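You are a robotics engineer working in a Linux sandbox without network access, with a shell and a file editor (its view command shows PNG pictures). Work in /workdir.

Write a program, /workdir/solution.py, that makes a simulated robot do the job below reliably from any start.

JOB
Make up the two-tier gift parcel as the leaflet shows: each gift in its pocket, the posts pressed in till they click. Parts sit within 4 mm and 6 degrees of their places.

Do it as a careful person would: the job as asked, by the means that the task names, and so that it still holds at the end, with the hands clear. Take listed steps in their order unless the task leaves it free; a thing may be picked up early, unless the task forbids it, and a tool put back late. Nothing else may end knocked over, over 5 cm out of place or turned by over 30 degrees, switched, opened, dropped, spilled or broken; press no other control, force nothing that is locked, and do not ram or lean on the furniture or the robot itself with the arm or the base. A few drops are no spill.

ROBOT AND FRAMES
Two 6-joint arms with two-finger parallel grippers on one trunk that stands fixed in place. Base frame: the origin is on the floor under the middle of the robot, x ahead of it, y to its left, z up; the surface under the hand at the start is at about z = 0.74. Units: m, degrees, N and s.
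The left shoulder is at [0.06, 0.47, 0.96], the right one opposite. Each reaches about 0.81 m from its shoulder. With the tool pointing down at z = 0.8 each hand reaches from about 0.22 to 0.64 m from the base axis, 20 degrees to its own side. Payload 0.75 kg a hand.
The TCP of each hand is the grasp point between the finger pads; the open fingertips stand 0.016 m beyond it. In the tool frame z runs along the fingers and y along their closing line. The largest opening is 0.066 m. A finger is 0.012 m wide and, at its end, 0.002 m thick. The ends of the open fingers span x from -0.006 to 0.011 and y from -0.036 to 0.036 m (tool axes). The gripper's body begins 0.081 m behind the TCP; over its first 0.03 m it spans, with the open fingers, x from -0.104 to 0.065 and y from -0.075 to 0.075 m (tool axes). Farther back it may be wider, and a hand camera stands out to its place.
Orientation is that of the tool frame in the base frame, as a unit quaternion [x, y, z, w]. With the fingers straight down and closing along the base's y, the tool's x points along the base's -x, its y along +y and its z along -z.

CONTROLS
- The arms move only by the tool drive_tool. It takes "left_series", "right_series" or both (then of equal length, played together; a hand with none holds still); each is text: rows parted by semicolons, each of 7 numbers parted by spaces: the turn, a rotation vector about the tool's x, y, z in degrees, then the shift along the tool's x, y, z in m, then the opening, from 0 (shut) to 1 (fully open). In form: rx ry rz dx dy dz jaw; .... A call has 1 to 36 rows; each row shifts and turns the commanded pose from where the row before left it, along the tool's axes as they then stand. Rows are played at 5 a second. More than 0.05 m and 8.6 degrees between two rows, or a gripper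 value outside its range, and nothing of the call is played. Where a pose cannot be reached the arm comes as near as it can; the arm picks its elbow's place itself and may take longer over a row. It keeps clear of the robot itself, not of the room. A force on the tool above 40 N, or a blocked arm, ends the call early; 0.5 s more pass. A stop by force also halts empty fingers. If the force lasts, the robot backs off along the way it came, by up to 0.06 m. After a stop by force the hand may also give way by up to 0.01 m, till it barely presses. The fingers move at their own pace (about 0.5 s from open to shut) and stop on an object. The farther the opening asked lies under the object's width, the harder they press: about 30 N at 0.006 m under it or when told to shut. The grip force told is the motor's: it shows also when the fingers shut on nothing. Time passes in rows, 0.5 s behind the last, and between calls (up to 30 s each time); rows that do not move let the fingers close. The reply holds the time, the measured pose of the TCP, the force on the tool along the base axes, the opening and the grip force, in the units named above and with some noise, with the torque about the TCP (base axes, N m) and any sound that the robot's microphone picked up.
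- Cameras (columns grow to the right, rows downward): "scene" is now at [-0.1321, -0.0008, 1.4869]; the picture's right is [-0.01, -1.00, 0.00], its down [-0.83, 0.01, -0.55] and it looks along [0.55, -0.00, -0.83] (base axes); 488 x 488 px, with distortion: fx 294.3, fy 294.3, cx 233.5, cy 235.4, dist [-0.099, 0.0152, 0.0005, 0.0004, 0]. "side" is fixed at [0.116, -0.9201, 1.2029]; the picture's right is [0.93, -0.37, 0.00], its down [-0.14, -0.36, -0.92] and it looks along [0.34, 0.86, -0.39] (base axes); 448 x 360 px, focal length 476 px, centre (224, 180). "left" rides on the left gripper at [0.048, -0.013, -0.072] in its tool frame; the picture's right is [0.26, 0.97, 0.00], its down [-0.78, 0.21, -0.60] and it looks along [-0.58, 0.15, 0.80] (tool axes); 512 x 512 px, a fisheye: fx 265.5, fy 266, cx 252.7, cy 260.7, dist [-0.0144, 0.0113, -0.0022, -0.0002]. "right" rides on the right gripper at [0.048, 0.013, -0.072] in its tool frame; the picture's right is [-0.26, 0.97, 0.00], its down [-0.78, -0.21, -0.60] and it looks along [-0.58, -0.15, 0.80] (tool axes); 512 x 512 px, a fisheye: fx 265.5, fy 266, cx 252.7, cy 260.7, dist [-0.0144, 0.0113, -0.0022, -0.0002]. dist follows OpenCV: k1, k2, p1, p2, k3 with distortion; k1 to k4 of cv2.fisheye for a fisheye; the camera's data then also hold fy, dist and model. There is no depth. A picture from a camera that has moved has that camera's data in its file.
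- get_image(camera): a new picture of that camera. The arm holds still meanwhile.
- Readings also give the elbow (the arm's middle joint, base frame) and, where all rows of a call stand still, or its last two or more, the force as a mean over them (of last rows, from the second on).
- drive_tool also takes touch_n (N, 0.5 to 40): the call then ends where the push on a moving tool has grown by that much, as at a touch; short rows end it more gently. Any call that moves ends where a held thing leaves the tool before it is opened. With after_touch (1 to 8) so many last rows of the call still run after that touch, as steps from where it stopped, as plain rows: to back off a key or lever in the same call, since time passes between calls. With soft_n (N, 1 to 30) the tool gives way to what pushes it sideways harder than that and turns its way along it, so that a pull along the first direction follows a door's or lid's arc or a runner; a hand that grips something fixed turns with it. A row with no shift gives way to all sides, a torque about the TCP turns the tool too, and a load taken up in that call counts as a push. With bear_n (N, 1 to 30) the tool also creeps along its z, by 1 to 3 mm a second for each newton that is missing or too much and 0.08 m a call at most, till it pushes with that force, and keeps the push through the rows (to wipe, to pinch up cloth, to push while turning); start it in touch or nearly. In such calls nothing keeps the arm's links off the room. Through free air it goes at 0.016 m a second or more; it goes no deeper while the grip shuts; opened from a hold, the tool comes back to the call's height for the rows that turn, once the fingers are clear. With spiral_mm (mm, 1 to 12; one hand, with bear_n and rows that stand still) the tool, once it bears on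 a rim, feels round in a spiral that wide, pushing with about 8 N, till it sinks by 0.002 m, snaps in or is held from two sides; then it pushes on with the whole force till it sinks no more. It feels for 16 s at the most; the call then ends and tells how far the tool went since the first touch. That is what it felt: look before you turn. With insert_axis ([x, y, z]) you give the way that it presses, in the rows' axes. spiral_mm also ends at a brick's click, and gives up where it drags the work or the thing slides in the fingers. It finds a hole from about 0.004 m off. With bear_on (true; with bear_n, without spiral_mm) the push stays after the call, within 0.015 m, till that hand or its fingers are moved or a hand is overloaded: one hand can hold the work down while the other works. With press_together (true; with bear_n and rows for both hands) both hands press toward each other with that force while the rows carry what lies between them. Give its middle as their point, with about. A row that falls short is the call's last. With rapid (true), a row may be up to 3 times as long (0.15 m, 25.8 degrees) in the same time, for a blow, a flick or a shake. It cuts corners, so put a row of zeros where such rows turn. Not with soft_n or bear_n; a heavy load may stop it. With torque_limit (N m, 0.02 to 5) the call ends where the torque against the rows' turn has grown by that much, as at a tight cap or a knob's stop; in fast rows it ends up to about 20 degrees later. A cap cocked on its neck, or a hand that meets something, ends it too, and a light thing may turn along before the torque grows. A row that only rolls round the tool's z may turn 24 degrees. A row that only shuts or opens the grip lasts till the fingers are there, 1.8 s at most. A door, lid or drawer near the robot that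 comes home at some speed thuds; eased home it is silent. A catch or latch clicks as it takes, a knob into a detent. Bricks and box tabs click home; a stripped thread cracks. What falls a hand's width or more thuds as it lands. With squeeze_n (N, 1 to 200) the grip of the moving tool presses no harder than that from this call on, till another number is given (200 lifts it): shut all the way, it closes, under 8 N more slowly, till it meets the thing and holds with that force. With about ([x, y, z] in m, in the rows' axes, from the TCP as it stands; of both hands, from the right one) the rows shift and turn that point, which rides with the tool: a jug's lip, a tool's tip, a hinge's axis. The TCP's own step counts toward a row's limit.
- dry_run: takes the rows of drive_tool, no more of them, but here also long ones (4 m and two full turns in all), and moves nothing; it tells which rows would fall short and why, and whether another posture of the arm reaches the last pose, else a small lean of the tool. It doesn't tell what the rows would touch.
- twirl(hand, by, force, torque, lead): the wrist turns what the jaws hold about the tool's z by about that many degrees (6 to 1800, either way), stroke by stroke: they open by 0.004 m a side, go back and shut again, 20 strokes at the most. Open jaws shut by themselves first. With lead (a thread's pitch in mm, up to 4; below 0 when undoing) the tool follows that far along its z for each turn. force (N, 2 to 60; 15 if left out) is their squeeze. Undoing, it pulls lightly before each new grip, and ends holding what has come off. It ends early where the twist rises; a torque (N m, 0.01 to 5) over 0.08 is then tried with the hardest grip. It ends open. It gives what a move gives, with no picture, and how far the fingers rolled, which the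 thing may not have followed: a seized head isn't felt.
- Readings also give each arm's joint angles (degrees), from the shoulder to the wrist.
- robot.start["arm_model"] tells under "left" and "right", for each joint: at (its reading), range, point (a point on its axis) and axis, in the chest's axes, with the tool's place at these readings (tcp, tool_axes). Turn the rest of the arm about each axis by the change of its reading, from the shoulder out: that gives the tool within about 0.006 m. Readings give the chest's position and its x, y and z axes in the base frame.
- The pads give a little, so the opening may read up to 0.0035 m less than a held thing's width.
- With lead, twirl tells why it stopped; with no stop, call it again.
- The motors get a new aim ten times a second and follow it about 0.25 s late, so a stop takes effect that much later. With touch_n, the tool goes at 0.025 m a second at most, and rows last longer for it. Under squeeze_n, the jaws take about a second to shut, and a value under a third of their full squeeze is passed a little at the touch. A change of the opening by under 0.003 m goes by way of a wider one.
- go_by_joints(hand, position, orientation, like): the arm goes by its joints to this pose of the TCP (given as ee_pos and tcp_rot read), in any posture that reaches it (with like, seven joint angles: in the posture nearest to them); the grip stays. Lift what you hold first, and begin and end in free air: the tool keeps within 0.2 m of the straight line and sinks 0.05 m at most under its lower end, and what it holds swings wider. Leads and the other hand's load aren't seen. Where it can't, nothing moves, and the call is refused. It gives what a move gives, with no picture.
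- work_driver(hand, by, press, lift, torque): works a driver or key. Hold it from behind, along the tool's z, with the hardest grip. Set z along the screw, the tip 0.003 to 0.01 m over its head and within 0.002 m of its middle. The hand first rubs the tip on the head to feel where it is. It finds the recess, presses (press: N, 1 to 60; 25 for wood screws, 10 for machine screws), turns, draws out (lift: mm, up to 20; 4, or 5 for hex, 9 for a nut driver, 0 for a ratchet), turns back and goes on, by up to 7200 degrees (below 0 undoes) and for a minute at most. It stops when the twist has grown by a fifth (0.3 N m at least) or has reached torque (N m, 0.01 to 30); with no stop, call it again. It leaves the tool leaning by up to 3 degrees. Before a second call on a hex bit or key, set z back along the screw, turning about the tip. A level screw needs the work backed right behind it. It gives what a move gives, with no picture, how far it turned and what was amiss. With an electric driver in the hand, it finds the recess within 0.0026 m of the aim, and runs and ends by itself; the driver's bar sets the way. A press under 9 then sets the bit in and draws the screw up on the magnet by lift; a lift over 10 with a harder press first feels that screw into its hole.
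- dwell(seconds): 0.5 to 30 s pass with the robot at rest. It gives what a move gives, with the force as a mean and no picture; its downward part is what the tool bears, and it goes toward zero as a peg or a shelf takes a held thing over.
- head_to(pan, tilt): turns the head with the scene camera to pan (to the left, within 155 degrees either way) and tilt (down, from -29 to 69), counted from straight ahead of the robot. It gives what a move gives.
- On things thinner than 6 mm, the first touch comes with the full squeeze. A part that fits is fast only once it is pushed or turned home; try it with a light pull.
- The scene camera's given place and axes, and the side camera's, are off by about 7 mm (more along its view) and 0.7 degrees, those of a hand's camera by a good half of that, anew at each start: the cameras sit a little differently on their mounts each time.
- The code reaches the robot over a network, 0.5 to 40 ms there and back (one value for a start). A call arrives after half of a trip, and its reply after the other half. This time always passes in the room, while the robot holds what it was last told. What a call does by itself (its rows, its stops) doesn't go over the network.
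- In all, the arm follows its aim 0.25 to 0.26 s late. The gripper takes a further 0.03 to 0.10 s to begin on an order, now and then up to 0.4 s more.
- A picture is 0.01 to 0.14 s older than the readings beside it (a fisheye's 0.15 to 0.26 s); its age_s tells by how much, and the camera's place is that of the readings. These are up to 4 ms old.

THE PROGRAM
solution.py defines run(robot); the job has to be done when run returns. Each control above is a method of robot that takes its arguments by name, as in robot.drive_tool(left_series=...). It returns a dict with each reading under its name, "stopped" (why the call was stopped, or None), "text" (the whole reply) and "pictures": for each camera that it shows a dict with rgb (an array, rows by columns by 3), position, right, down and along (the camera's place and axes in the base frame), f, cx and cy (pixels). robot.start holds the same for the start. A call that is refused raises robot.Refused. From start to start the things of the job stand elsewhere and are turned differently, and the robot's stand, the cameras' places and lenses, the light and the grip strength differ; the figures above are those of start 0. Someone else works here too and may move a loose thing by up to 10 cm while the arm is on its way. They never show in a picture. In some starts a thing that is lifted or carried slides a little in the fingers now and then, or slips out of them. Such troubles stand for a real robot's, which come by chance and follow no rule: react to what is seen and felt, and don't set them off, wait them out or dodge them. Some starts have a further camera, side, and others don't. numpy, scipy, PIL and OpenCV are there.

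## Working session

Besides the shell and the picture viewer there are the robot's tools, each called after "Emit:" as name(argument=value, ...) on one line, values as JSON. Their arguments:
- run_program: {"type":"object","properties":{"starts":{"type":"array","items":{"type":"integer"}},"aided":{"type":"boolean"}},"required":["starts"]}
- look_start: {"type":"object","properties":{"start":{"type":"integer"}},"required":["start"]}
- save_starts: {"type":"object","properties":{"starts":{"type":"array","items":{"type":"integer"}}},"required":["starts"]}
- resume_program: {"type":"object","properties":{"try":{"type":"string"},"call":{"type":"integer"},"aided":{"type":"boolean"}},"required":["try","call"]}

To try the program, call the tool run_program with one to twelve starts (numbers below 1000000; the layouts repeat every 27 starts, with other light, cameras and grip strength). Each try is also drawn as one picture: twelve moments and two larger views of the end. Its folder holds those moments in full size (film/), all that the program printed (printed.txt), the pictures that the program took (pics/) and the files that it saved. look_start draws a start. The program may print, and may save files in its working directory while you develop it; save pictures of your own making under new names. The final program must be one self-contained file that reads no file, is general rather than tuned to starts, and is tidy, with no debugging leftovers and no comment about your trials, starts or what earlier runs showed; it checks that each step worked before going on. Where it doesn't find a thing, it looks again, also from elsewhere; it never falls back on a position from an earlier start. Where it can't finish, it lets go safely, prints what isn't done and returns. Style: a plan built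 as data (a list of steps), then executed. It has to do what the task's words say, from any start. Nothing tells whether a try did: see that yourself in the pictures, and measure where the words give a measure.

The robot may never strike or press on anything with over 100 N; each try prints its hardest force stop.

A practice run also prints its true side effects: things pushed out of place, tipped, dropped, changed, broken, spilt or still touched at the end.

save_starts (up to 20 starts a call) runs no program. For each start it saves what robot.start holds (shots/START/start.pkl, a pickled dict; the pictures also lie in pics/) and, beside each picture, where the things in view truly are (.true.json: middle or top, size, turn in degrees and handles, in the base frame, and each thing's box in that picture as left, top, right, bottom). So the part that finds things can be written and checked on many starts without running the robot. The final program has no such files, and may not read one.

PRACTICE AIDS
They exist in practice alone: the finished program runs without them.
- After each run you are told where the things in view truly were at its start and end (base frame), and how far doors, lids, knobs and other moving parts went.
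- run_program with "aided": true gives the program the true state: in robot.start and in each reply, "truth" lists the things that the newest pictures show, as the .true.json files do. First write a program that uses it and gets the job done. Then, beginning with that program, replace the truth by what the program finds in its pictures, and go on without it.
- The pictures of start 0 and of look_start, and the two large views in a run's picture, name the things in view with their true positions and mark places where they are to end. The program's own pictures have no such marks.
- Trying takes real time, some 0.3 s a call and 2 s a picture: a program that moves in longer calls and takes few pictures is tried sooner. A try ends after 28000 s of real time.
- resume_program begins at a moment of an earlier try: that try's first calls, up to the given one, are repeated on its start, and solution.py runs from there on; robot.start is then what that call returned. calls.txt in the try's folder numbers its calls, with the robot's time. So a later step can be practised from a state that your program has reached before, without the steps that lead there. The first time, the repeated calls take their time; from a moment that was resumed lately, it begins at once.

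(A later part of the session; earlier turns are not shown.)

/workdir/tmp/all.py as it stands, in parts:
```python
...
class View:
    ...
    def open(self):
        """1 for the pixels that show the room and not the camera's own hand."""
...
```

```bash
cd /workdir/dev; cat src/f_*  | grep -v '#D$'
```

```text
# ---------------------------------------------------------------- the kinds of parts

# Ranges of hue, saturation and value, each with how much it counts.
PAINTS = {
    "green": [((54, 132), (0.2, 0.56), (0.1, 1.1), 1), ((60, 118), (0.25, 0.7), (0.1, 1.1), 1)],
    "brown": [((10, 24), (0.26, 0.8), (0.06, 0.75), 1), ((14, 32), (0.52, 0.82), (0.06, 0.4), 1)],
    "purple": [((-105, -38), (0.17, 0.7), (0.06, 1.1), 1), ((-105, 8), (0.15, 0.55), (0.08, 0.5), 0.8)],
    "blue": [((-160, -110), (0.12, 0.9), (0.1, 1.1), 1)],
    "pink": [((-40, -3), (0.12, 0.56), (0.22, 1.1), 1), ((-40, 16), (0.15, 0.54), (0.22, 1.1), 0.8)],
    "orange": [((19, 32), (0.62, 1.1), (0.28, 1.1), 1), ((19, 40), (0.48, 1.1), (0.9, 1.1), 0.9)],
    "red": [((-8, 15), (0.56, 1.1), (0.1, 1.1), 1), ((-6, 6), (0.3, 1.1), (0.45, 1.1), 0.9)],
    "yellow": [((32, 62), (0.68, 1.1), (0.2, 1.1), 1), ((37, 62), (0.4, 1.1), (0.8, 1.1), 1)],
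    "cream": [((0, 70), (-0.1, 0.35), (0.3, 1.1), 1)],
    "gold": [((36, 65), (0.38, 0.78), (0.3, 1.1), 1), ((42, 65), (0.2, 0.78), (0.6, 1.1), 1)],
    "wine": [((-3, 18), (0.42, 0.9), (0.1, 1.1), 1)],
    "bamboo": [((31, 46), (0.48, 0.74), (0.16, 1.1), 1), ((38, 52), (0.42, 0.72), (0.5, 1.1), 1)],
    "cane": [((28, 40), (0.47, 0.68), (0.25, 1.1), 1), ((28, 50), (0.38, 0.68), (0.7, 1.1), 0.7)],
    "wood": [((22, 62), (0.14, 0.56), (0.2, 1.1), 1)],
}
UPRIGHT, LEANING, ON_FACE, ON_SIDE, ON_HEAD = np.eye(4), turn("x", 45), turn("x", 90), turn("y", 90), turn("x", 180)
ALL_ROUND = range(-180, 180, 6)
FLAT_TILTS = np.arange(42, 67, 6)
FROM_ABOVE = np.array([0, 0, 9.0])


def likeness(rgb, paint, balance=1.0):
    """From 0 to 1, how much colours look like a paint. The balance undoes the camera's cast."""
    flat = np.r_[np.zeros((1, 3)), rgb.reshape(-1, 3)] / 255
    hue, saturation, value = cv2.cvtColor(np.float32([flat * balance]), cv2.COLOR_RGB2HSV)[0].T
    channels, best = ((hue + 180) % 360 - 180, saturation, np.where(flat[:, 0] > 0.97, 1, np.minimum(value, 1))), 0
    for *ranges, worth in PAINTS[paint]:
        for values, (low, high), softness in zip(channels, ranges, (5, 0.08, 0.08)):
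            worth = np.minimum(worth, np.minimum(values - low, high - values) / softness + 0.5)
        best = np.maximum(best, worth)
    return best[1:].reshape(rgb.shape[:-1])


@dataclass(eq=False)
class Grasp:
    pose: np.ndarray        # of the tool, in the part's frame
    width: float
    opening: float
    cost: float
    skew: float = 0.0       # how far the fingers stand askew to the part, which only does to draw it nearer

    def flush(self, local):
        """The nearest pose in the tool's frame at which the part lies flush with both pads."""
        return inverse(self.pose @ twist(untwist(inverse(local @ self.pose)) * [1, 0, 1, 0, 1, 0]))


def pinches(width, places, tilts, yaws=(0,), backs=(0,), gap=7, cost=0.0, axes=UPRIGHT):
    """Grasps at places in a part, tilted about the closing line and drawn back along the fingers."""
    return [Grasp(shift(*np.multiply(place, MM)) @ axes @ turn("z", yaw) @ turn("y", 180 - tilt) @ shift(-PAD_MIDDLE, 0, -back * MM),
                  width * MM, min((width + 2 * gap) * MM, OPENING), cost + 0.04 * back)
            for place, tilt, yaw, back in itertools.product(places, tilts, yaws, backs)]


class Kind(Solid):
    """A kind of part, with the ways in which it can rest and be held."""

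    def __init__(self, name, pieces, weight, turns, grasps, rests, pitch=3 * MM):
        super().__init__(*pieces, pitch=pitch)
        self.name, self.weight, self.rests = name, weight, rests
        self.turns = turns          # in how many turns about z it looks the same; 0 if it is round
        self.symmetries = turn("z", np.linspace(0, 360, turns or 24, endpoint=False))
        self.foot, self.middle = -self.corners[:, 2].min(), (self.corners.min(0) + self.corners.max(0)) / 2
        self.grasps = [grasp for grasp in grasps if self.distance(carry(grasp.pose, BODY_SKIN)).min() > 6 * MM]
        self.shell = self.surface(10 * MM)

    def flat_side(self, pose):
        """The direction in the part that would point up, if it fell flat from a pose."""
        up = pose[2, :3]
        return unit(up * [1, 1, 0]) if not self.turns and abs(up[2]) < 0.5 else np.sign(up) * (abs(up) == abs(up).max())

    def resting(self, rest, place):
        """The pose of a rest with the lowest point at the given place."""
        return shift(*place) @ shift(z=-carry(rest, self.corners)[:, 2].min()) @ rest


class Painted(Kind):
    """A kind of part that is known by the paints of its pieces."""

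    SWELL = 0.7

    def __init__(self, name, painted, weight, turns, grasps, rests, bands=(), seal=0.0):
        super().__init__(name, [piece for _, piece in painted], weight, turns, grasps, rests)
        self.paints = np.array([paint for paint, _ in painted])
        self.bands = bands          # rings (radius, z, way) where the first paint gives way to another
        self.seal = seal * MM       # z of the gold seal that marks the top
        outward = unit(self.one_side + self.other_side)
        exposed = (self.distance(self.points + 0.5 * MM * outward) > 0) & (self.points[:, 2] > (bands[-1][1] * MM if bands else -1))
        self.probes = np.random.default_rng(0).permutation(np.flatnonzero(exposed))[:90]
        edge, outward, share = self.points[self.probes], outward[self.probes], np.linspace(0, 1, len(self.probes))[:, None]
        self.skin = edge - outward * (2 * MM + 0.15 * np.ptp(self.corners, axis=0).min() * share)
        self.halo = edge + outward * (3 * MM + 9 * MM * share)

    def outline(self, eye):
        edges = [super().outline(eye)]
        for radius, z, way in self.bands:
            points = (ring(radius, 32) + [0, 0, z]) * MM
            points = points[(unit(eye - points) * ring(1, 32)).sum(1) > 0.3]
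            outward = np.tile([0, 0, way], (len(points), 1))
            edges.append((points, unit(np.cross(points, outward)), outward, np.zeros(len(points), int)))
        return [np.concatenate(column) for column in zip(*edges)]

    def contrast(self, view, profiles, pieces):
        trust = np.zeros((len(profiles), profiles.shape[1] - 4))
        for paint in set(self.paints[pieces]):
            chosen = self.paints[pieces] == paint
            like = np.pad(cv2.blur(likeness(profiles[chosen], paint, view.balance), (5, 1)), ((0, 0), (4, 4)), "edge")
            trust[chosen] = 0.08 + 0.92 * like[:, :-12] * (1 - 0.7 * like[:, 12:])
        return norm(across(profiles)), trust

    def filling(self, poses, views, bodies=()):
        """For each pose, the share of the part that the views show in its paint, less that of its surroundings."""
        points, shown, total = np.array([carry(poses, self.skin), carry(poses, self.halo)]), 0, 1.0
        sides = [side[self.probes] @ np.swapaxes(poses[..., :3, :3], -1, -2) for side in (self.one_side, self.other_side)]
        for view in views:
            pixels, sight = view.project(points), unit(view.eye - points[0])
            one, other = ((sight * side).sum(-1) for side in sides)
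            front = np.maximum(one, other) > -0.3 * (not self.seal)
            weights = [front, front & (np.minimum(one, other) < 0.3 * (not self.seal))] * sample(view.open, pixels)
            if bodies:
                weights = weights * view.sees(points, bodies)
            like = sample(view.painted(self.paints[0], bool(self.seal)), pixels)
            for paint in set(self.paints) - {self.paints[0]}:
                like[0] = np.maximum(like[0], sample(view.painted(paint), pixels[0]) * (self.paints[self.piece[self.probes]] == paint))
            shown, total = shown + (like * weights).sum(-1) / 255, total + weights.sum(-1)
        inside, around = shown / total
        return inside - 0.8 * around


@dataclass(frozen=True)
class Hollow:
    """A pocket or a hole in a tray; it is round unless it has a second half width."""
    x: float
    y: float
    half_x: float
    half_y: float = 0.0

    @property
    def shows_floor(self):
        return (self.half_y or self.half_x) > 10

    def holds(self, points, margin=0.0):
        away = abs(points[:, :2] / MM - [self.x, self.y])
        if self.half_y:
            return (away < np.add([self.half_x, self.half_y], margin)).all(1)
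        return norm(away) < self.half_x + margin

    def rim(self):
        """Points on the rim, and the directions into the hollow."""
        if self.half_y:
            halves, points, inward = np.array([self.half_x, self.half_y, 0]), [], []
            for axis, side in itertools.product((0, 1), (-1, 1)):
                count = int(min(halves[1 - axis] / 2.5, 36))
                for along in np.linspace(-0.85, 0.85, count) if count > 1 else [0]:
                    points.append(halves * (side * np.eye(3)[axis] + along * np.eye(3)[1 - axis]))
                    inward.append(-side * np.eye(3)[axis])
        else:
            points = ring(self.half_x, 32 if self.shows_floor else 12)
            inward = -unit(points)
        return (np.array(points) + [self.x, self.y, 0]) * MM, np.array(inward)


class Tray(Kind):
    """A rattan tray with a green insert; the origin is the middle of the insert's top."""

    TO_FLOOR, TO_SHADE, TO_RATTAN = range(3)
    SWELL = 0.001

    def __init__(self, name, half_x, half_y, foot, depth, hollows, weight, grasps):
        xs, ys, zs = np.array([half_x, half_x + 7]), np.array([half_y, half_y + 7]), (-foot, 32 - foot)
        super().__init__(name, [block((-half_x, half_x), (-half_y, half_y), (-foot, 0)),
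                                *(block(side * xs, (-ys[1], ys[1]), zs) for side in (-1, 1)),
                                *(block((-xs[1], xs[1]), side * ys, zs) for side in (-1, 1))],
                         weight, 1, grasps, [UPRIGHT], pitch=12 * MM)
        self.insert, self.hollows, self.depth = Hollow(0, 0, half_x, half_y), hollows, depth * MM
        self.rims = {hollow: hollow.rim() for hollow in (self.insert, *hollows)}
        self.skin = block(np.linspace(-half_x, half_x, 5), np.linspace(-half_y, half_y, 4), [3]) * 0.9

    def outline(self, eye):
        def at_height(points, z):
            return points + (eye - points) * ((z - points[:, 2]) / (eye[2] - points[:, 2]))[:, None]

        points, inward = self.rims[self.insert]
        edges = [(points, -inward, self.TO_RATTAN)]
        for hollow in self.hollows:
            points, inward = self.rims[hollow]
            if hollow.shows_floor:
                floor = points - [0, 0, self.depth]
                over_floor = hollow.holds(at_height(points, -self.depth), -1.5)
                over_wall = ((eye - points) * inward).sum(1) > 0.2 * eye[2]
                in_sight = hollow.holds(at_height(floor, 0), -3)
                edges += [(points[over_floor], inward[over_floor], self.TO_FLOOR),
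                          (points[over_wall], inward[over_wall], self.TO_SHADE),
                          (floor[in_sight], inward[in_sight], self.TO_FLOOR)]
            else:
                edges.append((points, inward, self.TO_SHADE))
        points, outward = np.vstack([edge[0] for edge in edges]), np.vstack([edge[1] for edge in edges])
        kinds = np.concatenate([np.full(len(edge[0]), edge[2]) for edge in edges])
        seen = self.insert.holds(at_height(points, 8 * MM), -2.5)
        return points[seen], np.cross(outward[seen], [0, 0, 1]), outward[seen], kinds[seen]

    def contrast(self, view, profiles, kinds):
        change, to_shade = across(profiles), (kinds == self.TO_SHADE)[:, None]
        return (np.where(to_shade, -change[..., 1], change[..., 0]),
                np.where(to_shade, greenness(profiles[:, :-4]), 1.0))

    def pattern(self, eye, pitch):
        """Points in the plane of the insert, with 1 where green is seen and -1 where it is not."""
        xs, ys = (np.arange(-n, n + 1) * pitch for n in (int((self.insert.half_x + 15) * MM / pitch),
                                                         int((self.insert.half_y + 15) * MM / pitch)))
        points = grid(xs, ys, [0.0])
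        below = points + (points - eye) * self.depth / eye[2]
        green = self.insert.holds(points)
        for hollow in self.hollows:
            if hollow.shows_floor:
                green &= ~(hollow.holds(points) & hollow.holds(below))
        return points, np.where(green, 1.0, -1.0)

    def filling(self, pose, views, bodies=()):
        """The share of the insert that the views show green."""
        points, signs = self.pattern(FROM_ABOVE, 6 * MM)
        points = carry(pose, points[(signs > 0) & self.insert.holds(points, -12)])
        greens = [greenness(sample(view.rgb, view.project(points)))[view.sees(points, [*bodies, *view.own_hand()])]
                  for view in views]
        return np.concatenate([[0], *greens]).mean()


def carton(name, paint, width, depth, height, weight):
    box, square = block(*np.outer([width, depth, height], [-0.5, 0.5])), width == depth
    places, ends = [(0, 0, height / 2 - 16)], [(side * (width / 2 - 13), 0, height / 2 - 14) for side in (-1, 1)]
    grasps = pinches(depth, places, ALL_ROUND, backs=(0, 6, 11))
    grasps += pinches(depth, [(0, 0, 19 - height / 2)], range(60, 301, 6), backs=(6,), cost=1.0)
    if square:
        grasps += pinches(height, [(0, 0, 0), (0, 0, 5)], range(-60, 61, 10), backs=(3, 9), cost=1.0, axes=ON_FACE)
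    else:
        grasps += pinches(width, places, ALL_ROUND, (90,), backs=(0, 6, 12), cost=0.8)
        grasps += pinches(depth, ends, range(-60, 61, 6), cost=1.0)
    return Painted(name, [(paint, box)], weight, 4 if square else 2, grasps,
                   [UPRIGHT, ON_FACE] + [ON_SIDE] * (not square), seal=height / 2)


def jar(name, paint):
    shoulder = np.vstack([drum(21.7, 3, 11, 32), drum(19, 15, 17, 32)[32:]])
    painted = [(paint, drum(20.2, 17, 28, 32)), (paint, shoulder), ("cream", drum(21.9, -16, 3, 32)),
               (paint, drum(21.5, -28, -16, 32))]
    grasps = pinches(44, [(0, 0, 11)], ALL_ROUND) + pinches(43, [(0, 0, 14)], [*FLAT_TILTS, *-FLAT_TILTS], backs=(9,), cost=1.5)
    return Painted(name, painted, 0.9, 0, grasps, [UPRIGHT, ON_FACE, ON_HEAD], bands=((21.9, 3, -1), (21.9, -16, 1)))


def hoop():
    """The pieces of the arch on both sides of its grip, which is at the origin."""
    angles = np.radians(np.linspace(0, 78, 9))
    spine = np.r_[[[112, 0, -96.5]], np.c_[112 * np.cos(angles), 0 * angles, 50 * np.sin(angles) - 50]] * MM
    slopes = np.r_[0, np.degrees(np.arctan2(112 * np.sin(angles), 50 * np.cos(angles)))]
    rings = carry(shift(*spine.T) @ turn("y", -slopes), ring(4.3, 12) * MM)
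    return [("cane", np.vstack(pair) * [side, 1, 1]) for side in (-1, 1) for pair in zip(rings, rings[1:])]


CARTON_POCKETS = [Hollow(x, 35, 29.15, 18.2) for x in (-66, 0, 66)]
JAR_POCKETS = [Hollow(x, -48, 23.15) for x in (-90, -30, 30, 90)]
POST_HOLES = [Hollow(x, y, 5.05) for x in (-112, 112) for y in (7, 63)]
LARGE_TRAY = Tray("large tray", 127.7, 82.9, 21, 16.6, CARTON_POCKETS + JAR_POCKETS + POST_HOLES, 4.7,
                  pinches(7.7, [(-33, 31, 3), (33, 31, 3)], range(-30, 31, 6), (90, 270), gap=8))

SWEET_POCKETS = [Hollow(x, 12, 15.1, 15.1) for x in (-76, -38, 0, 38, 76)]
PEG_HOLES = [Hollow(x, y, 4.55) for x in (-112, 112) for y in (-28, 28)]
ARCH_HOLES = [Hollow(x, 0, 5.6) for x in (-112, 112)]
SLOT = Hollow(0, -30, 36, 2.4)
SMALL_TRAY = Tray("small tray", 127.8, 45.7, 19, 14.6, SWEET_POCKETS + PEG_HOLES + ARCH_HOLES + [SLOT], 2.7,
                  pinches(45.8, [(0, 12, 4.5)], range(-24, 25, 6), (90, 270))
                  + pinches(49.6, [(0, -28, 4.5)], range(-24, 25, 6), (0, 180)))

TEA = carton("tea carton", "green", 56, 34, 76, 0.5)
COFFEE = carton("coffee carton", "brown", 56, 34, 76, 0.5)
DATES = carton("date carton", "purple", 56, 34, 76, 0.5)
JAM, HONEY = jar("jam jar", "red"), jar("honey jar", "yellow")
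BLUE, PINK, ORANGE = (carton(paint + " sweet carton", paint, 28, 28, 54, 0.2) for paint in ("blue", "pink", "orange"))
GIFTS = (TEA, COFFEE, DATES, JAM, HONEY, BLUE, PINK, ORANGE)
POST = Painted("post", [("bamboo", drum(6.5, -38, 40.5)), ("bamboo", drum(3.5, 40.5, 65)), ("bamboo", drum(4.3, -52, -38))],
               0.1, 0, pinches(13, [(0, 0, 30)], range(-132, 133, 6), gap=6), [UPRIGHT, ON_FACE])
SIGN = Painted("sign", [("wine", block((-35, 35), (-1.5, 1.5), (-23, 23)))], 0.1, 2,
               pinches(3, [(0, 0, 15)], range(-60, 61, 6), backs=(0, 5, 10), gap=5)
               + pinches(3, [(22, 0, 15)], range(-60, 61, 6), backs=(0, 5), gap=5, cost=0.7), [UPRIGHT, ON_FACE])
ARCH = Painted("arch", [("gold", carry(ON_SIDE, drum(7.5, -24, 24)))] + hoop(), 0.3, 2,
               [grasp for roll in (0, -10, 10, -20, 20)
                for grasp in pinches(13, [(0, 0, 0)], range(-60, 61, 6), gap=9, cost=abs(roll) / 25, axes=turn("x", roll))],
               [UPRIGHT, ON_FACE])
```

```bash
cd /workdir/dev; cat src/g_* src/i_* | grep -v '#D$'
```

```text
# ---------------------------------------------------------------- finding things

MAP_PITCH = 3 * MM
MAP_XS, MAP_YS = np.arange(0.1, 0.92, MAP_PITCH), np.arange(-0.75, 0.75, MAP_PITCH)
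BOARD = 8 * MM
GIFT_BOARD = Solid(block((-160, 160), (-130, 130), (-8, 0)), pitch=0.1)
PARTS_BOARD = Solid(block((-160, 160), (-140, 140), (-8, 0)), pitch=0.1)
HOLDERS = Solid(block((9, 42), (-38, 133), (0, 14)), block((15, 36), (-138, -52), (0, 10)),
                block((107, 134), (98, 126), (0, 17)), block((107, 134), (-126, -98), (0, 17)), pitch=0.1)
HOLDER_PLACES = {POST: block([25], (-22, 24, 70, 116), [0]), SIGN: block([25], [-95], [0]), ARCH: block([120], [0], [0])}
LEAFLET = Solid(np.vstack([block((2, 265), (-213, 213), [0]), block([120], (-213, 213), [275])]), pitch=0.1)
WALLS = Solid(*(block((-600, 600), (700 * side, 1000 * side), (0, 900)) for side in (-1, 1)), pitch=0.5)
TRUNK = Solid(block((0, 175), (-640, 640), (0, 855)), pitch=0.5)


def match(image, points, signs, yaws, height):
    """The level pose at which a pattern of signed points best fits a map of the table, with its score."""
    half, best = int(norm(points).max() / MAP_PITCH) + 1, (-np.inf, None)
    image = np.float32(image).reshape(len(MAP_XS), len(MAP_YS))
    for yaw in yaws:
        template = np.zeros((2 * half + 1,) * 2, np.float32)
        np.add.at(template, tuple(np.round(carry(turn("z", yaw), points)[:, :2].T / MAP_PITCH).astype(int) + half), signs)
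        _, score, _, (j, i) = cv2.minMaxLoc(cv2.filter2D(image, -1, template, borderType=cv2.BORDER_CONSTANT))
        best = max(best, (score / abs(signs).sum(), shift(MAP_XS[i], MAP_YS[j], height) @ turn("z", yaw)), key=first)
    return best


def match_rectangle(image, xs, ys, yaws, height, band=9):
    """The pose of a rectangle that is high in the map just inside its outline, and low just outside."""
    points = grid(*(np.arange(low - band + 0.5, high + band) for low, high in (xs, ys)), [0])
    inside = np.min([points[:, 0] - xs[0], xs[1] - points[:, 0], points[:, 1] - ys[0], ys[1] - points[:, 1]], axis=0)
    return match(image, points[inside < band] * MM, np.sign(inside[inside < band]), yaws, height)[1]


def mosaic(views, height):
    """The colours of a level plane: the median over the views that show it from near."""
    points = grid(MAP_XS, MAP_YS, [height])
    colours, counts = np.full((len(views), len(points), 3), 255, np.uint8), 0
    for layer, view in zip(colours, views):
        pixels = view.project(points)
        seen = (sample(view.open, pixels) > 0) & (norm(points - view.eye) < 0.55)
        layer[seen], counts = sample(view.rgb, pixels[seen]), counts + seen
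    median = np.sort(colours, axis=0)[counts // 2, np.arange(len(points))] * (counts > 0)[:, None]
    return np.float32(median).reshape(len(MAP_XS), len(MAP_YS), 3)


def find_fixtures(views):
    """The boards, their holders, the leaflet and what may stand at the table's ends; and the pose of the table's near edge."""
    colours = mosaic(views, TABLE + BOARD)
    wood, paleness = likeness(colours, "wood"), np.log(colours[..., 1:].mean(-1) + 5)
    around = cv2.GaussianBlur(paleness * wood, (0, 0), 6) / (cv2.GaussianBlur(wood, (0, 0), 6) + 1e-6)
    relief, yaws = np.clip(paleness - around, -0.12, 0.12) * wood, np.arange(-12, 12.1, 0.75)
    gift_board = match_rectangle(relief * (MAP_YS > -0.05), (-160, 160), (-130, 130), yaws, TABLE + BOARD)
    parts_board = match_rectangle(relief * (MAP_YS < 0.0), (-160, 160), (-140, 140), yaws, TABLE + BOARD)
    colours = mosaic(views, TABLE)
    tint, seen = (1 - colours.min(-1) / (colours.max(-1) + 1)) * likeness(colours, "wood"), colours.any(-1)
    bare = np.clip(5 * tint / np.median(tint[tint > 0.1]) - 3.2, -1, 1) * seen
    x, y, _ = (gift_board + parts_board)[:3, 3] / 2
    behind = np.outer(MAP_XS > x + 0.172, abs(MAP_YS - y) < 0.32)
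    leaflet = match_rectangle(np.where(behind, -bare, -1), (0, 400), (-210, 210), 1.5 * yaws, TABLE, band=21)
    edge = match_rectangle(bare * (abs(MAP_XS - x + 0.23) < 0.07)[:, None], (0, 400), (-450, 450), yaws[12:-12], TABLE, band=15)
    return {GIFT_BOARD: gift_board, PARTS_BOARD: parts_board, HOLDERS: parts_board, LEAFLET: leaflet,
            WALLS: shift(x, y, TABLE), TRUNK: np.eye(4)}, edge


def match_tray(views, tray, height, yaws, bodies):
    """The level pose at which a tray best explains the green in the views, with its score."""
    points = grid(MAP_XS, MAP_YS, [height])
    seen = np.array([view.sees(points, [*bodies, *view.own_hand()]) for view in views])
    votes = np.array([2 * greenness(sample(view.rgb, view.project(points))) - 1 for view in views])
    votes = (votes * seen).sum(0) / np.maximum(seen.sum(0), 1)
    return match(votes, *tray.pattern(FROM_ABOVE, MAP_PITCH / 2), yaws, height)


def spot_tray(view, tray, height, bodies):
    """The rough pose of a tray in a view of the whole table."""
    score, pose = match_tray([view], tray, height, range(0, 360, 4), bodies)
    if score < 0.3:
        raise Trouble(f"the {tray.name} is not in sight")
    fits = [fit(tray, pose @ turn("z", flip), [view], spread(8, 8, 5, 0.7, 0.7, 4), (3, 2, 2)) for flip in (0, 180)]
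    pose = level(max(fits, key=lambda found: found.matched).pose)
    return shift(z=height - pose[2, 3]) @ pose


def sight_tray(view, tray, pose):
    """Fits a tray in a view whose camera may point some degrees off."""
    points, signs = tray.pattern(carry(inverse(pose), view.eye), 6 * MM)
    seen = view.sees(carry(pose, points), view.own_hand())
    green = cv2.GaussianBlur(2 * greenness(view.rgb.astype(np.float32)) - 1, (0, 0), 3)
    swing = grid(np.arange(-10.5, 10.6, 1.5), np.arange(-10.5, 10.6, 1.5), (-4, 0, 4)).T
    poses = view.pose @ turn("x", swing[0]) @ turn("y", swing[1]) @ turn("z", swing[2]) @ inverse(view.pose) @ pose
    scores = sample(green, view.project(carry(poses, points[seen]))) @ signs[seen]
    return fit(tray, poses[scores.argmax()], [view], spread(30, 30, 30, 8, 8, 8), (8, 6, 4, 2, 2))


def in_sight(view, kind, pose, bodies):
    """The share of a part that a view can show."""
    return view.sees(carry(pose, kind.skin[:20]), [*bodies, *view.own_hand()]).mean()


def best_views(views, kind, pose, bodies, count=6):
    """The views that show most of a part, and show it largest."""
    worth = [in_sight(view, kind, pose, bodies) ** 2 / max(norm(view.eye - pose[:3, 3]), 0.2) for view in views]
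    return [views[index] for index in np.argsort(worth)[::-1][:count] if worth[index] >= 0.3 * max(worth)]


def votes_for(kind, rest, ground, views):
    """For each place on a map of the ground, how well the views agree on a patch of the part's paint above it."""
    middle = kind.resting(rest, (0, 0, 0))[2, 3]
    span = 0.3 * np.ptp(carry(rest, kind.pieces[0] if kind is ARCH else kind.corners)[:, 2])
    points = ground + grid([0], [0], [middle - span, middle, middle + span])[:, None, None]
    shown, total = 0, 3.0
    for view in views:
        pixels = view.project(points)
        weights = sample(view.open, pixels) / np.maximum(norm(points - view.eye), 0.25) ** 2
        shown = shown + sample(view.painted(kind.paints[0], bool(kind.seal)), pixels) / 255 * weights
        total = total + weights
    votes, size = (shown / total).mean(0), np.median(np.ptp(kind.pieces[0], axis=0)) / (ground[1, 0, 0] - ground[0, 0, 0])
    return cv2.GaussianBlur(votes, (0, 0), 0.25 * size) - cv2.GaussianBlur(votes, (0, 0), size + 1)


def turn_seal_up(kind, pose, views, bodies):
    """Turns the pose end over end if the gold seal shows at its foot, or is missing at its top."""
    evidence = 3 * pose[2, 2]
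    for view, end in itertools.product(views, (1, -1)):
        points = carry(pose, block((-4, 0, 4), (-4, 0, 4), [end * kind.seal / MM]))
        sight = view.eye - points.mean(0)
        facing = end * unit(sight) @ pose[:3, 2]
        if facing > 0.2 and view.sees(points, [*bodies, *view.own_hand()]).all():
            gold = likeness(sample(view.rgb, view.project(points)), "gold", view.balance).mean()
            evidence += end * np.clip(6 * gold - 0.5, -1, 1) * facing / norm(sight)
    return pose if evidence >= 0 else pose @ turn("y", 180)


def plausibility(kind, pose):
    """Less than 1 for a part that leans, or that lies on a narrow side."""
    flat = kind.flat_side(pose)
    return (1.0 if flat @ pose[2, :3] > 0.997 else 0.8) * (0.8 if kind.turns == 2 and flat[0] else 1.0)


def refine(kind, pose, views, bodies, doubt=spread(8, 8, 4, 8, 8, 15), reaches=(7, 5, 3, 2, 2), needs=8, **options):
    """Fits a part from a rough pose; gives how sure the find is, which needs some edge points, and the pose."""
    found = fit(kind, pose, views, doubt, reaches, bodies, **options)
    check = fit(kind, found.pose, found.views, doubt * 1e-3, (5,), bodies)
    filling = max(kind.filling(found.pose, found.views, bodies), 0)
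    return check.quality * filling * (check.matched >= needs), found.pose


def track(kind, pose, views, bodies, doubts, lead=1.15, floor=0.0, **options):
    """Fits a part with the first of several growing doubts, unless a larger one leads clearly and keeps it above a floor."""
    best = refine(kind, pose, views, bodies, doubts[0], **options)
    for rank, doubt in enumerate(doubts[1:], 1):
        found = refine(kind, pose, views, bodies, doubt, (18, 14, 10, 7, 4, 3, 2), 60, **options)
        if found[0] > lead ** rank * best[0] + 0.03 and carry(found[1], kind.corners)[:, 2].min() > floor:
            best = found
    return best


def find_in_hand(kind, pose, tool, views, bodies):
    """Seeks a held part that has slid or swung far between the fingers; gives how sure the find is, and the pose."""
    x, z, swing = grid(np.arange(-24, 25, 6) * MM, np.arange(-18, 31, 6) * MM, range(-80, 81, 10)).T
    poses = tool @ turn("y", swing) @ shift(x, 0, z) @ inverse(tool) @ pose
    return refine(kind, poses[kind.filling(poses, views).argmax()], views, bodies, spread(5, 1, 5, 2, 8, 2), needs=40, axes=tool)


def climb(kind, pose, views, tip):
    """Shifts a resting part, and tips it in steps of some degrees, till it best fills its paint; gives the filling and the pose."""
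    ground = carry(pose, kind.corners)[:, 2].min()
    for scale in (1, 1, 0.7, 0.5, 0.3) if tip else (0.8, 0.4):
        x, y, rx, ry, rz = (scale * np.r_[np.zeros((1, 5)), np.random.randn(90, 5)] * [4 * MM, 4 * MM, tip, tip, 8]).T
        poses = shift(*pose[:3, 3]) @ shift(x, y) @ turn("x", rx) @ turn("y", ry) @ turn("z", rz) @ shift(*-pose[:3, 3]) @ pose
        poses[:, 2, 3] += ground - carry(poses, kind.corners)[..., 2].min(1)
        scores = kind.filling(poses, views)
        pose = poses[scores.argmax()]
    return scores.max(), pose


def examine(kind, place, views, bodies):
    """How sure it is that a part rests about the given place, and its pose there."""
    views = best_views(views, kind, kind.resting(UPRIGHT, place), bodies)
    steps = np.linspace(-0.5, 0.5, 7) * min(norm(kind.corners[:, :2]).max() + 0.008, 0.05)
    x, y, yaw = grid(steps, steps, np.arange(0, 360, 15)).T
    guesses = []
    for rest in kind.rests + [LEANING] * (kind in GIFTS):
        chosen = yaw < (360 / (kind.turns or 360) if abs(rest[2, 2]) > 0.9 else 180 if kind.seal and rest is not LEANING else 360)
        poses = shift(*place) @ shift(x[chosen], y[chosen]) @ turn("z", yaw[chosen]) @ kind.resting(rest, (0, 0, 0))
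        scores = kind.filling(poses, views)
        guesses += [(*climb(kind, poses[scores.argmax()], views, tip), tip) for tip in (0, 7)
                    if scores.max() > 0.15 and (tip or rest is not LEANING)]
    floor = max([0.3] + [score - 0.15 for score, _, _ in guesses])
    finds = [refine(kind, pose, views, bodies, spread(8, 8, 4, tip + 1, tip + 1, 15)) for score, pose, tip in guesses if score > floor]
    sureness, pose = max([(sureness * plausibility(kind, pose), pose) for sureness, pose in finds], key=first, default=(0.0, None))
    return sureness, turn_seal_up(kind, pose, views, bodies) if kind.seal and sureness else pose


# ---------------------------------------------------------------- calibration

BLIND_HEIGHT, BLIND_REACH = 0.93, (0.68, 0.585)      # where the hands keep till they know what stands on the table


def calibration_postures(arm, target, count):
    """Postures in which the fingers point at the target, as unlike each other as can be."""
    distance, tilt, sway, roll = grid((0.18, 0.23, 0.28, 0.33), range(0, 61, 15), (-25, 0, 25), range(-60, 61, 30)).T
    poses = (shift(*target) @ turn("z", heading(target - arm.shoulder)) @ turn("y", 180 - tilt)
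             @ turn("x", sway) @ turn("z", roll) @ shift(z=-distance))
    hand = carry(poses, np.r_[HAND_BODY.corners, np.zeros((1, 3))])
    joints = arm.solve(poses[arm.reaches(poses) & (hand[..., 2].min(1) > BLIND_HEIGHT) & (abs(hand[..., :2]) < BLIND_REACH).all((1, 2))])
    scaled = joints / (joints.std(0) + 3)
    chosen = [norm(scaled - scaled.mean(0)).argmin()]
    while len(chosen) < min(count, len(joints)):
        chosen.append(norm(scaled[:, None] - scaled[chosen]).min(1).argmax())
    return joints[chosen]


def colour_balance(views):
    """The gains at which a camera shows the table top in its usual colour."""
    pixels = np.vstack([view.rgb[::6, ::6].reshape(-1, 3) for view in views])
    pixels = pixels[likeness(pixels, "wood") > 0.5]
    darker = pixels[np.argsort(pixels[:, 1])[len(pixels) // 5:len(pixels) // 2]]
    return np.array([154, 122, 88]) / np.median(darker, axis=0)


def calibrate_mount(arm, views):
    """Finds the camera's place on the hand from the edges of the fingertips."""
    steady = copy.copy(views[0])
    steady.rgb = np.mean([view.rgb for view in views], axis=0).astype(np.float32)
    steady.pose, steady.tool = arm.told_mount, None
    tips = FingerTips(np.mean([view.width for view in views]))
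    fits = [fit(tips, shift(*start), [steady], spread(8, 8, 12, 0.5, 0.5, 0.5), (14, 9, 5, 3, 2))
            for start in grid((-9, -3, 3, 9), (-9, -3, 3, 9), (-8, 0, 8)) * MM]
    found = max(fits, key=lambda each: each.matched)
    if found.matched < 0.85 * found.expected:
        raise Trouble(f"the {arm.side} camera does not show its fingertips clearly")
    arm.mount = inverse(found.pose) @ arm.told_mount


def calibrate_arms(arms, sightings, poses):
    """Finds the arms' errors, and where the trays stand, from sightings (arm, view, tray, fit)."""
    trays, data = list(poses), []
    for arm, view, tray, found in sightings:
        scatter = inverse(found.information) + np.diag(spread(0.3, 0.3, 0.3, 0.06, 0.06, 0.06) ** 2)
        data.append((arms.index(arm), view.joints, trays.index(tray), arm.mount @ inverse(view.pose) @ found.pose,
                     np.linalg.cholesky(inverse(scatter)).T))
    which, joints, where, seen, weights = map(np.array, zip(*data))

    def adopt(values):
        for arm, (base, offsets, flange) in zip(arms, values[:36].reshape(2, 3, 6)):
            arm.base = arm.told_base @ twist(base * spread(4, 3, 1.5, 0.25, 0.4, 0))
            arm.offsets = offsets * [0.5, 0.5, 0.5, 2.5, 2.5, 2.5]
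            arm.flange = twist(flange * spread(1, 1, 1, 0.15, 0.15, 0))
        return np.array([poses[tray] @ twist(change * spread(20, 20, 0.5 if tray is LARGE_TRAY else 3, 0, 0, 3))
                         for tray, change in zip(trays, values[36:].reshape(-1, 6))])

    def misfit(values):
        true = adopt(values)[where]
        found = np.array([arm.forward(joints) for arm in arms])[which, np.arange(len(which))] @ seen
        errors = np.c_[found[:, :3, 3] - true[:, :3, 3], untwist(found @ inverse(true))[:, 3:]]
        return np.r_[(weights @ errors[..., None]).ravel(), values]

    values = least_squares(misfit, np.zeros(36 + 6 * len(trays))).x
    values = least_squares(misfit, values, loss="soft_l1", f_scale=2.0).x
    return zip(trays, adopt(values))


# ---------------------------------------------------------------- planning

MOVE_COST, ASIDE_COST = 3.0, 4.5
CRAMP_COSTS = np.array([0, 1.8, 0.5, 0.1, 0])     # by the margins that a finger keeps; the hand's body needs one more
LIFT = 30 * MM


@dataclass
class Move:
    """One carry of a part."""
    cost: float
    part: Part
    arm: Arm
    grasp: Grasp
    way: list               # poses of the part; the last is its goal
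    blockers: list          # gifts that must be set aside first
    swept: np.ndarray       # points that the move needs free


def hand_costs(terrain, tools, openings):
    """How cramped the hand is at each pose, and what it would hit."""
    fingers = finger_skin(openings)
    points = carry(tools, np.concatenate([fingers, np.broadcast_to(BODY_SKIN, (len(tools), *BODY_SKIN.shape))], axis=1))
    is_body = np.int8(np.arange(points.shape[1]) >= fingers.shape[1])
    hits = terrain.hits(points, is_body)
    costs = CRAMP_COSTS[np.maximum(terrain.room(points) - is_body, 0)].max(1) + ASIDE_COST * hits.sum(1)
    return np.where(hits[:, -1], np.inf, costs), hits


def workable(arm, tools):
    """Whether the arm reaches the poses from above, and can lift from them."""
    chosen = (tools[..., 2, 2] < -0.35) & (norm(arm.wrist(tools)) < FULL_REACH)
    chosen[chosen] = arm.reaches(tools[chosen]) & arm.reaches(shift(z=0.6 * LIFT) @ tools[chosen])
    return chosen


def askew_grasps(arm, part):
    """Grasps that reach farther: with the very fingertips, and the hand turned toward the line from the shoulder."""
    bearing, grasps = heading(part.pose[:3, 3] - arm.shoulder), []
    for symmetry, grasp in itertools.product(part.kind.symmetries[::1 if part.kind.turns else 2], part.kind.grasps):
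        tool = turn("z", -bearing) @ part.pose @ symmetry @ grasp.pose
        for sway, back in grid((-14, 0, 14), (12, 18)) if tool[0, 2] > 0.55 and tool[2, 2] < -0.3 else ():
            wanted = (turn("z", sway) @ tool)[1, :3]
            skew = min(np.degrees(np.arccos(min(abs(wanted[1]), 1))), 22)
            swing = twist(np.r_[0, 0, 0, unit(np.cross([0, wanted[1], 0], wanted)) * np.radians(skew)])
            grasps.append(Grasp(symmetry @ grasp.pose @ shift(z=8 * MM) @ swing @ shift(z=-back * MM), grasp.width,
                                min(grasp.opening + 0.5 * skew * MM, OPENING), grasp.cost + (back + skew) / 8, skew))
    tools = part.pose @ np.reshape([grasp.pose for grasp in grasps], (-1, 4, 4))
    return list(itertools.compress(grasps, workable(arm, tools)))


def hold_costs(arms, kind, grasps, pose, terrain):
    """The cost of holding a part at a pose: by arm, symmetry and grasp."""
    tools = pose @ kind.symmetries[:, None] @ np.array([grasp.pose for grasp in grasps])
    openings = np.array([grasp.opening for grasp in grasps])
    costs = np.full((len(arms), *tools.shape[:2]), np.inf)
    for index, arm in enumerate(arms):
        chosen = workable(arm, tools)
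        costs[index][chosen] = arm.strain(tools[chosen]) + hand_costs(terrain, tools[chosen], openings[chosen.nonzero()[1]])[0]
    return costs


def free_spots(world, terrain, kind, keep_free):
    """Level, open places: some that suit each arm, and some that both arms reach."""
    places = np.c_[grid(*map(range, terrain.SHAPE)) * terrain.CELL + terrain.CORNER, np.zeros(terrain.SHAPE.prod())]
    places[:, 2] = terrain.under(places)
    heights = np.float32(places[:, 2]).reshape(terrain.SHAPE)
    empty = heights < TABLE + BOARD + 2 * MM
    empty[tuple(terrain.cells(keep_free).T)] = False
    even = cv2.morphologyEx(heights, cv2.MORPH_GRADIENT, np.ones((3, 3))) < 2 * MM
    room, flat = (cv2.distanceTransform(np.uint8(mask), cv2.DIST_L2, 3).ravel() * terrain.CELL for mask in (empty, empty & even))
    suits = (flat > kind.radius) & (world.inland(places) > 0.06) & (abs(places[:, 1]) < 0.52)
    places, room = places[suits], np.minimum(room[suits], 0.12)
    left, right = (norm((places - shoulder)[:, :2]) for shoulder in SHOULDERS.values())
    return [spot for reach, count in ((left, 4), (right, 1), (np.maximum(left, right), 5))
            for spot in peaks(room - np.maximum(0.5 * (reach - 0.48), 0) - np.maximum(0.35 - reach, 0), places, count, 0.06)]


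def plan_move(world, arms, part, goal, by_stages, keep_free=np.zeros((0, 3)), whim=0.0):
    """The first move of the cheapest way for a part to its goal, or with no goal to any free spot.

    By stages, the part may be set down on the way: to grasp it anew, stand it up or hand it over.
    """
    kind, terrain = part.kind, world.terrain([part])
    rests = [UPRIGHT] * (kind in GIFTS) + kind.rests[1:] * int(lean(part.pose) > 30)
    poses = [] if goal is None else [goal]
    for spot, rest in itertools.product(free_spots(world, terrain, kind, keep_free) if by_stages else [], rests):
        yaws = range(0, 360 // (kind.turns or 360), 15) if abs(rest[2, 2]) > 0.5 else range(0, 360, 30)
        poses += [shift(*spot) @ turn("z", yaw) @ kind.resting(rest, (0, 0, 0)) for yaw in yaws]
    far_arms = [arm for arm in arms if by_stages and norm(part.pose[:3, 3] - arm.shoulder) > 0.6]
    grasps = kind.grasps + [grasp for arm in far_arms for grasp in askew_grasps(arm, part)]
    holds = np.array([hold_costs(arms, kind, grasps, pose, terrain) for pose in [*poses, part.pose]])
    costs = holds.min(2)
    extras = MOVE_COST + np.array([grasp.cost for grasp in grasps]) + whim * np.random.rand(len(grasps))
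    ends = np.full(len(costs), np.inf)
    if goal is None:
        ends[:-1] = np.minimum(costs[:-1, 0].min(1), ASIDE_COST)
    else:
        ends[0], costs[0, :, len(kind.grasps):] = 0.0, np.inf
    to_go = ends
    for _ in range(4):
        onward = costs + to_go[:, None, None]
        totals = costs + extras + onward[:-1].min(0, initial=np.inf)
        to_go = np.minimum(ends, totals.min((1, 2)))
    if np.isinf(to_go[-1]):
        return None
    arm, index = np.unravel_index(totals[-1].argmin(), totals.shape[1:])
    stage, grasp = onward[:-1, arm, index].argmin(), grasps[index]
    taken, set_down = kind.symmetries[holds[[-1, stage], arm, :, index].argmin(1)]
    tools = np.array([part.pose @ taken, poses[stage] @ set_down]) @ grasp.pose
    hits = hand_costs(terrain, tools, np.full(2, grasp.opening))[1].any(0)
    return Move(to_go[-1], part, arms[arm], replace(grasp, pose=taken @ grasp.pose), [poses[stage] @ set_down @ inverse(taken)],
                list(itertools.compress(terrain.movable, hits)), np.vstack(carry(tools, np.r_[BODY_SKIN, finger_skin(OPENING)])))


def hemmed_in(world, arms, part):
    """Whether a part will be much harder to pick up once the parcel has grown."""
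    parcel = [(seat.kind, world.tray(LARGE_TRAY).pose @ seat.in_parcel) for seat in LOWER_TIER + [UPPER_TIER] + SWEETS]
    grasps = part.kind.grasps + askew_grasps(arms[0], part)
    now, later = (np.min(hold_costs(arms, part.kind, grasps, part.pose, world.terrain([part], more)) + [grasp.cost for grasp in grasps])
                  for more in ([], parcel))
    return later > now + 1.5


def row_costs(arm, sites, row, bodies):
    """For each site of the large tray, how awkward it is to fill seats in turn, among bodies at the first site."""
    kind, total = row[0].kind, 0.0
    grasps = [(symmetry @ grasp.pose, grasp.opening, grasp.cost) for symmetry in kind.symmetries for grasp in kind.grasps]
    poses, openings, extras = map(np.array, zip(*grasps))
    for seat in row:
        tools = seat.in_parcel @ poses
        chosen = (tools[:, 2, 2] < -0.55) & (extras < 1)
        costs = extras[chosen] + hand_costs(Terrain(bodies), sites[0] @ tools[chosen], openings[chosen])[0]
        tools, costs = tools[chosen][np.isfinite(costs)], costs[np.isfinite(costs)]
        least = [(costs + arm.strain(site @ tools))[workable(arm, site @ tools)].min(initial=6.0) for site in sites]
        total, bodies = total + np.square(least) / 1.5, [*bodies, (kind, sites[0] @ seat.in_parcel)]
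    return total


def filling_costs(arms, sites):
    """For each site of the large tray, how awkward it is for the arms to fill the parcel there."""
    bodies, total = [(LARGE_TRAY, sites[0])], 0.0
    for row in ROWS:
        total += np.minimum(*(row_costs(arms[row[0].kind not in GIFTS], sites, order, bodies) for order in (row, row[::-1])))
        bodies += [(seat.kind, sites[0] @ seat.in_parcel) for seat in row]
    return total


def plan_site(world, arms):
    """The move that takes the large tray to where the arms best reach its places; None if it can stay."""
    tray = world.tray(LARGE_TRAY)
    terrain, rim = world.terrain([tray]), LARGE_TRAY.points[LARGE_TRAY.points[:, 2] < MM - LARGE_TRAY.foot]
    gap, sites = (world.fixtures[GIFT_BOARD][:3, 3] + world.fixtures[PARTS_BOARD][:3, 3]) / 2, [tray.pose]
    for y, yaw in grid(np.arange(-0.08, 0.08, 0.01), range(0, 360, 15)):
        row = shift(gap[0] - world.inland(gap) + np.arange(0.1, 0.22, 0.005), gap[1] + y, tray.pose[2, 3]) @ turn("z", yaw)
        on_table = world.inland(carry(row, LARGE_TRAY.corners)).min(1) > 10 * MM
        sites += list(row[on_table & ~terrain.hits(carry(shift(z=12 * MM) @ row, rim), 2)[:, -1]][:1])
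    sites = np.array(sites)
    costs = filling_costs(arms, sites) + angle_between(sites, tray.pose) / 90 + 2.0 * (np.arange(len(sites)) > 0)
    best = None
    for index in np.argsort(costs)[:150]:
        for x, y in itertools.product((0, 0.5, 1), (0, -0.02, 0.02)):
            if costs[index] >= (best.cost if best else costs[0]):
                return best
            via = (1 - x) * tray.pose[:3, 3] + x * sites[index][:3, 3] + [0, y, 0]
            way = [tray.pose, *(shift(*(via - pose[:3, 3])) @ pose for pose in (tray.pose, sites[index])), sites[index]]
            poses = shift(z=20 * MM) @ np.vstack([[tray.pose], *(between(a, b, 8) for a, b in zip(way, way[1:]))])
            swept = carry(poses, rim)
            hits = terrain.hits(swept, 2).any(0) | np.r_[terrain.hits(swept, 3).any(0)[:-1], False]
            cost = costs[index] + 1.2 * hits.sum() + 10 * abs(y)
            for arm in arms if not hits[-1] and cost < (best.cost if best else costs[0]) else ():
                for grasp in LARGE_TRAY.grasps:
                    tools = poses[::4] @ grasp.pose
                    total = cost + arm.strain(tools).max() if arm.reaches(tools).all() else np.inf
                    if total < (best.cost if best else costs[0]) and abs(np.diff(arm.solve(tools), axis=0)).max() < 120:
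                        best = Move(total, tray, arm, grasp, way[1:], list(itertools.compress(terrain.movable, hits)), np.vstack(swept))
    return best
```

```bash
cd /workdir/runs; cat > /tmp/pp.py <<'EOF'
import glob,re,collections
import numpy as np
rows=[]
for f in sorted(glob.glob('04[27]_start*/out.txt')+glob.glob('03*_start*/out.txt')):
    L=open(f,errors='ignore').read().splitlines()
    for i,l in enumerate(L):
        if 'LANDED post' in l:
            short=float(l.split()[3])
            if short>6: continue
            F=float(re.findall(r'F \[.*?, .*?, (.*?)\]',L[i-1])[0]) if 'land h' in L[i-1] else np.nan
            j=i+1; last=None
            while j<len(L) and L[j].startswith('  press'): last=L[j]; j+=1
            if last:
                v=re.findall(r'-?\d+\.?\d*',last); rows.append((f[:12],short,j-i-1,float(v[2]),float(v[6]),int(v[7])))
            else: rows.append((f[:12],short,0,short,F,-1))
print(len(rows),collections.Counter((r[2],r[5]) for r in rows))
a=np.array([r[1:] for r in rows]); print(np.nanpercentile(a,[0,5,50,95,100],axis=0).round(1))
print([r for r in rows if r[5]==0 or r[4]>17])
EOF
python3 /tmp/pp.py; grep -a -h "heard" 047_start135/*.txt | sort | uniq -c | head; cd ../dev; cat src/*.py | grep -v '#D$' | awk 'length>120' | wc -l;  cat src/*.py | grep -v '#D$' | awk 'length>130' | wc -l
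```

```text
152 Counter({(0, -1): 152})
[[-1.7  0.  -1.7  5.  -1. ]
 [-0.7  0.  -0.7  5.1 -1. ]
 [ 0.9  0.   0.9  7.  -1. ]
 [ 2.1  0.   2.1 10.5 -1. ]
 [ 2.9  0.   2.9 12.1 -1. ]]
[]
      4       heard: snap
53
13
```

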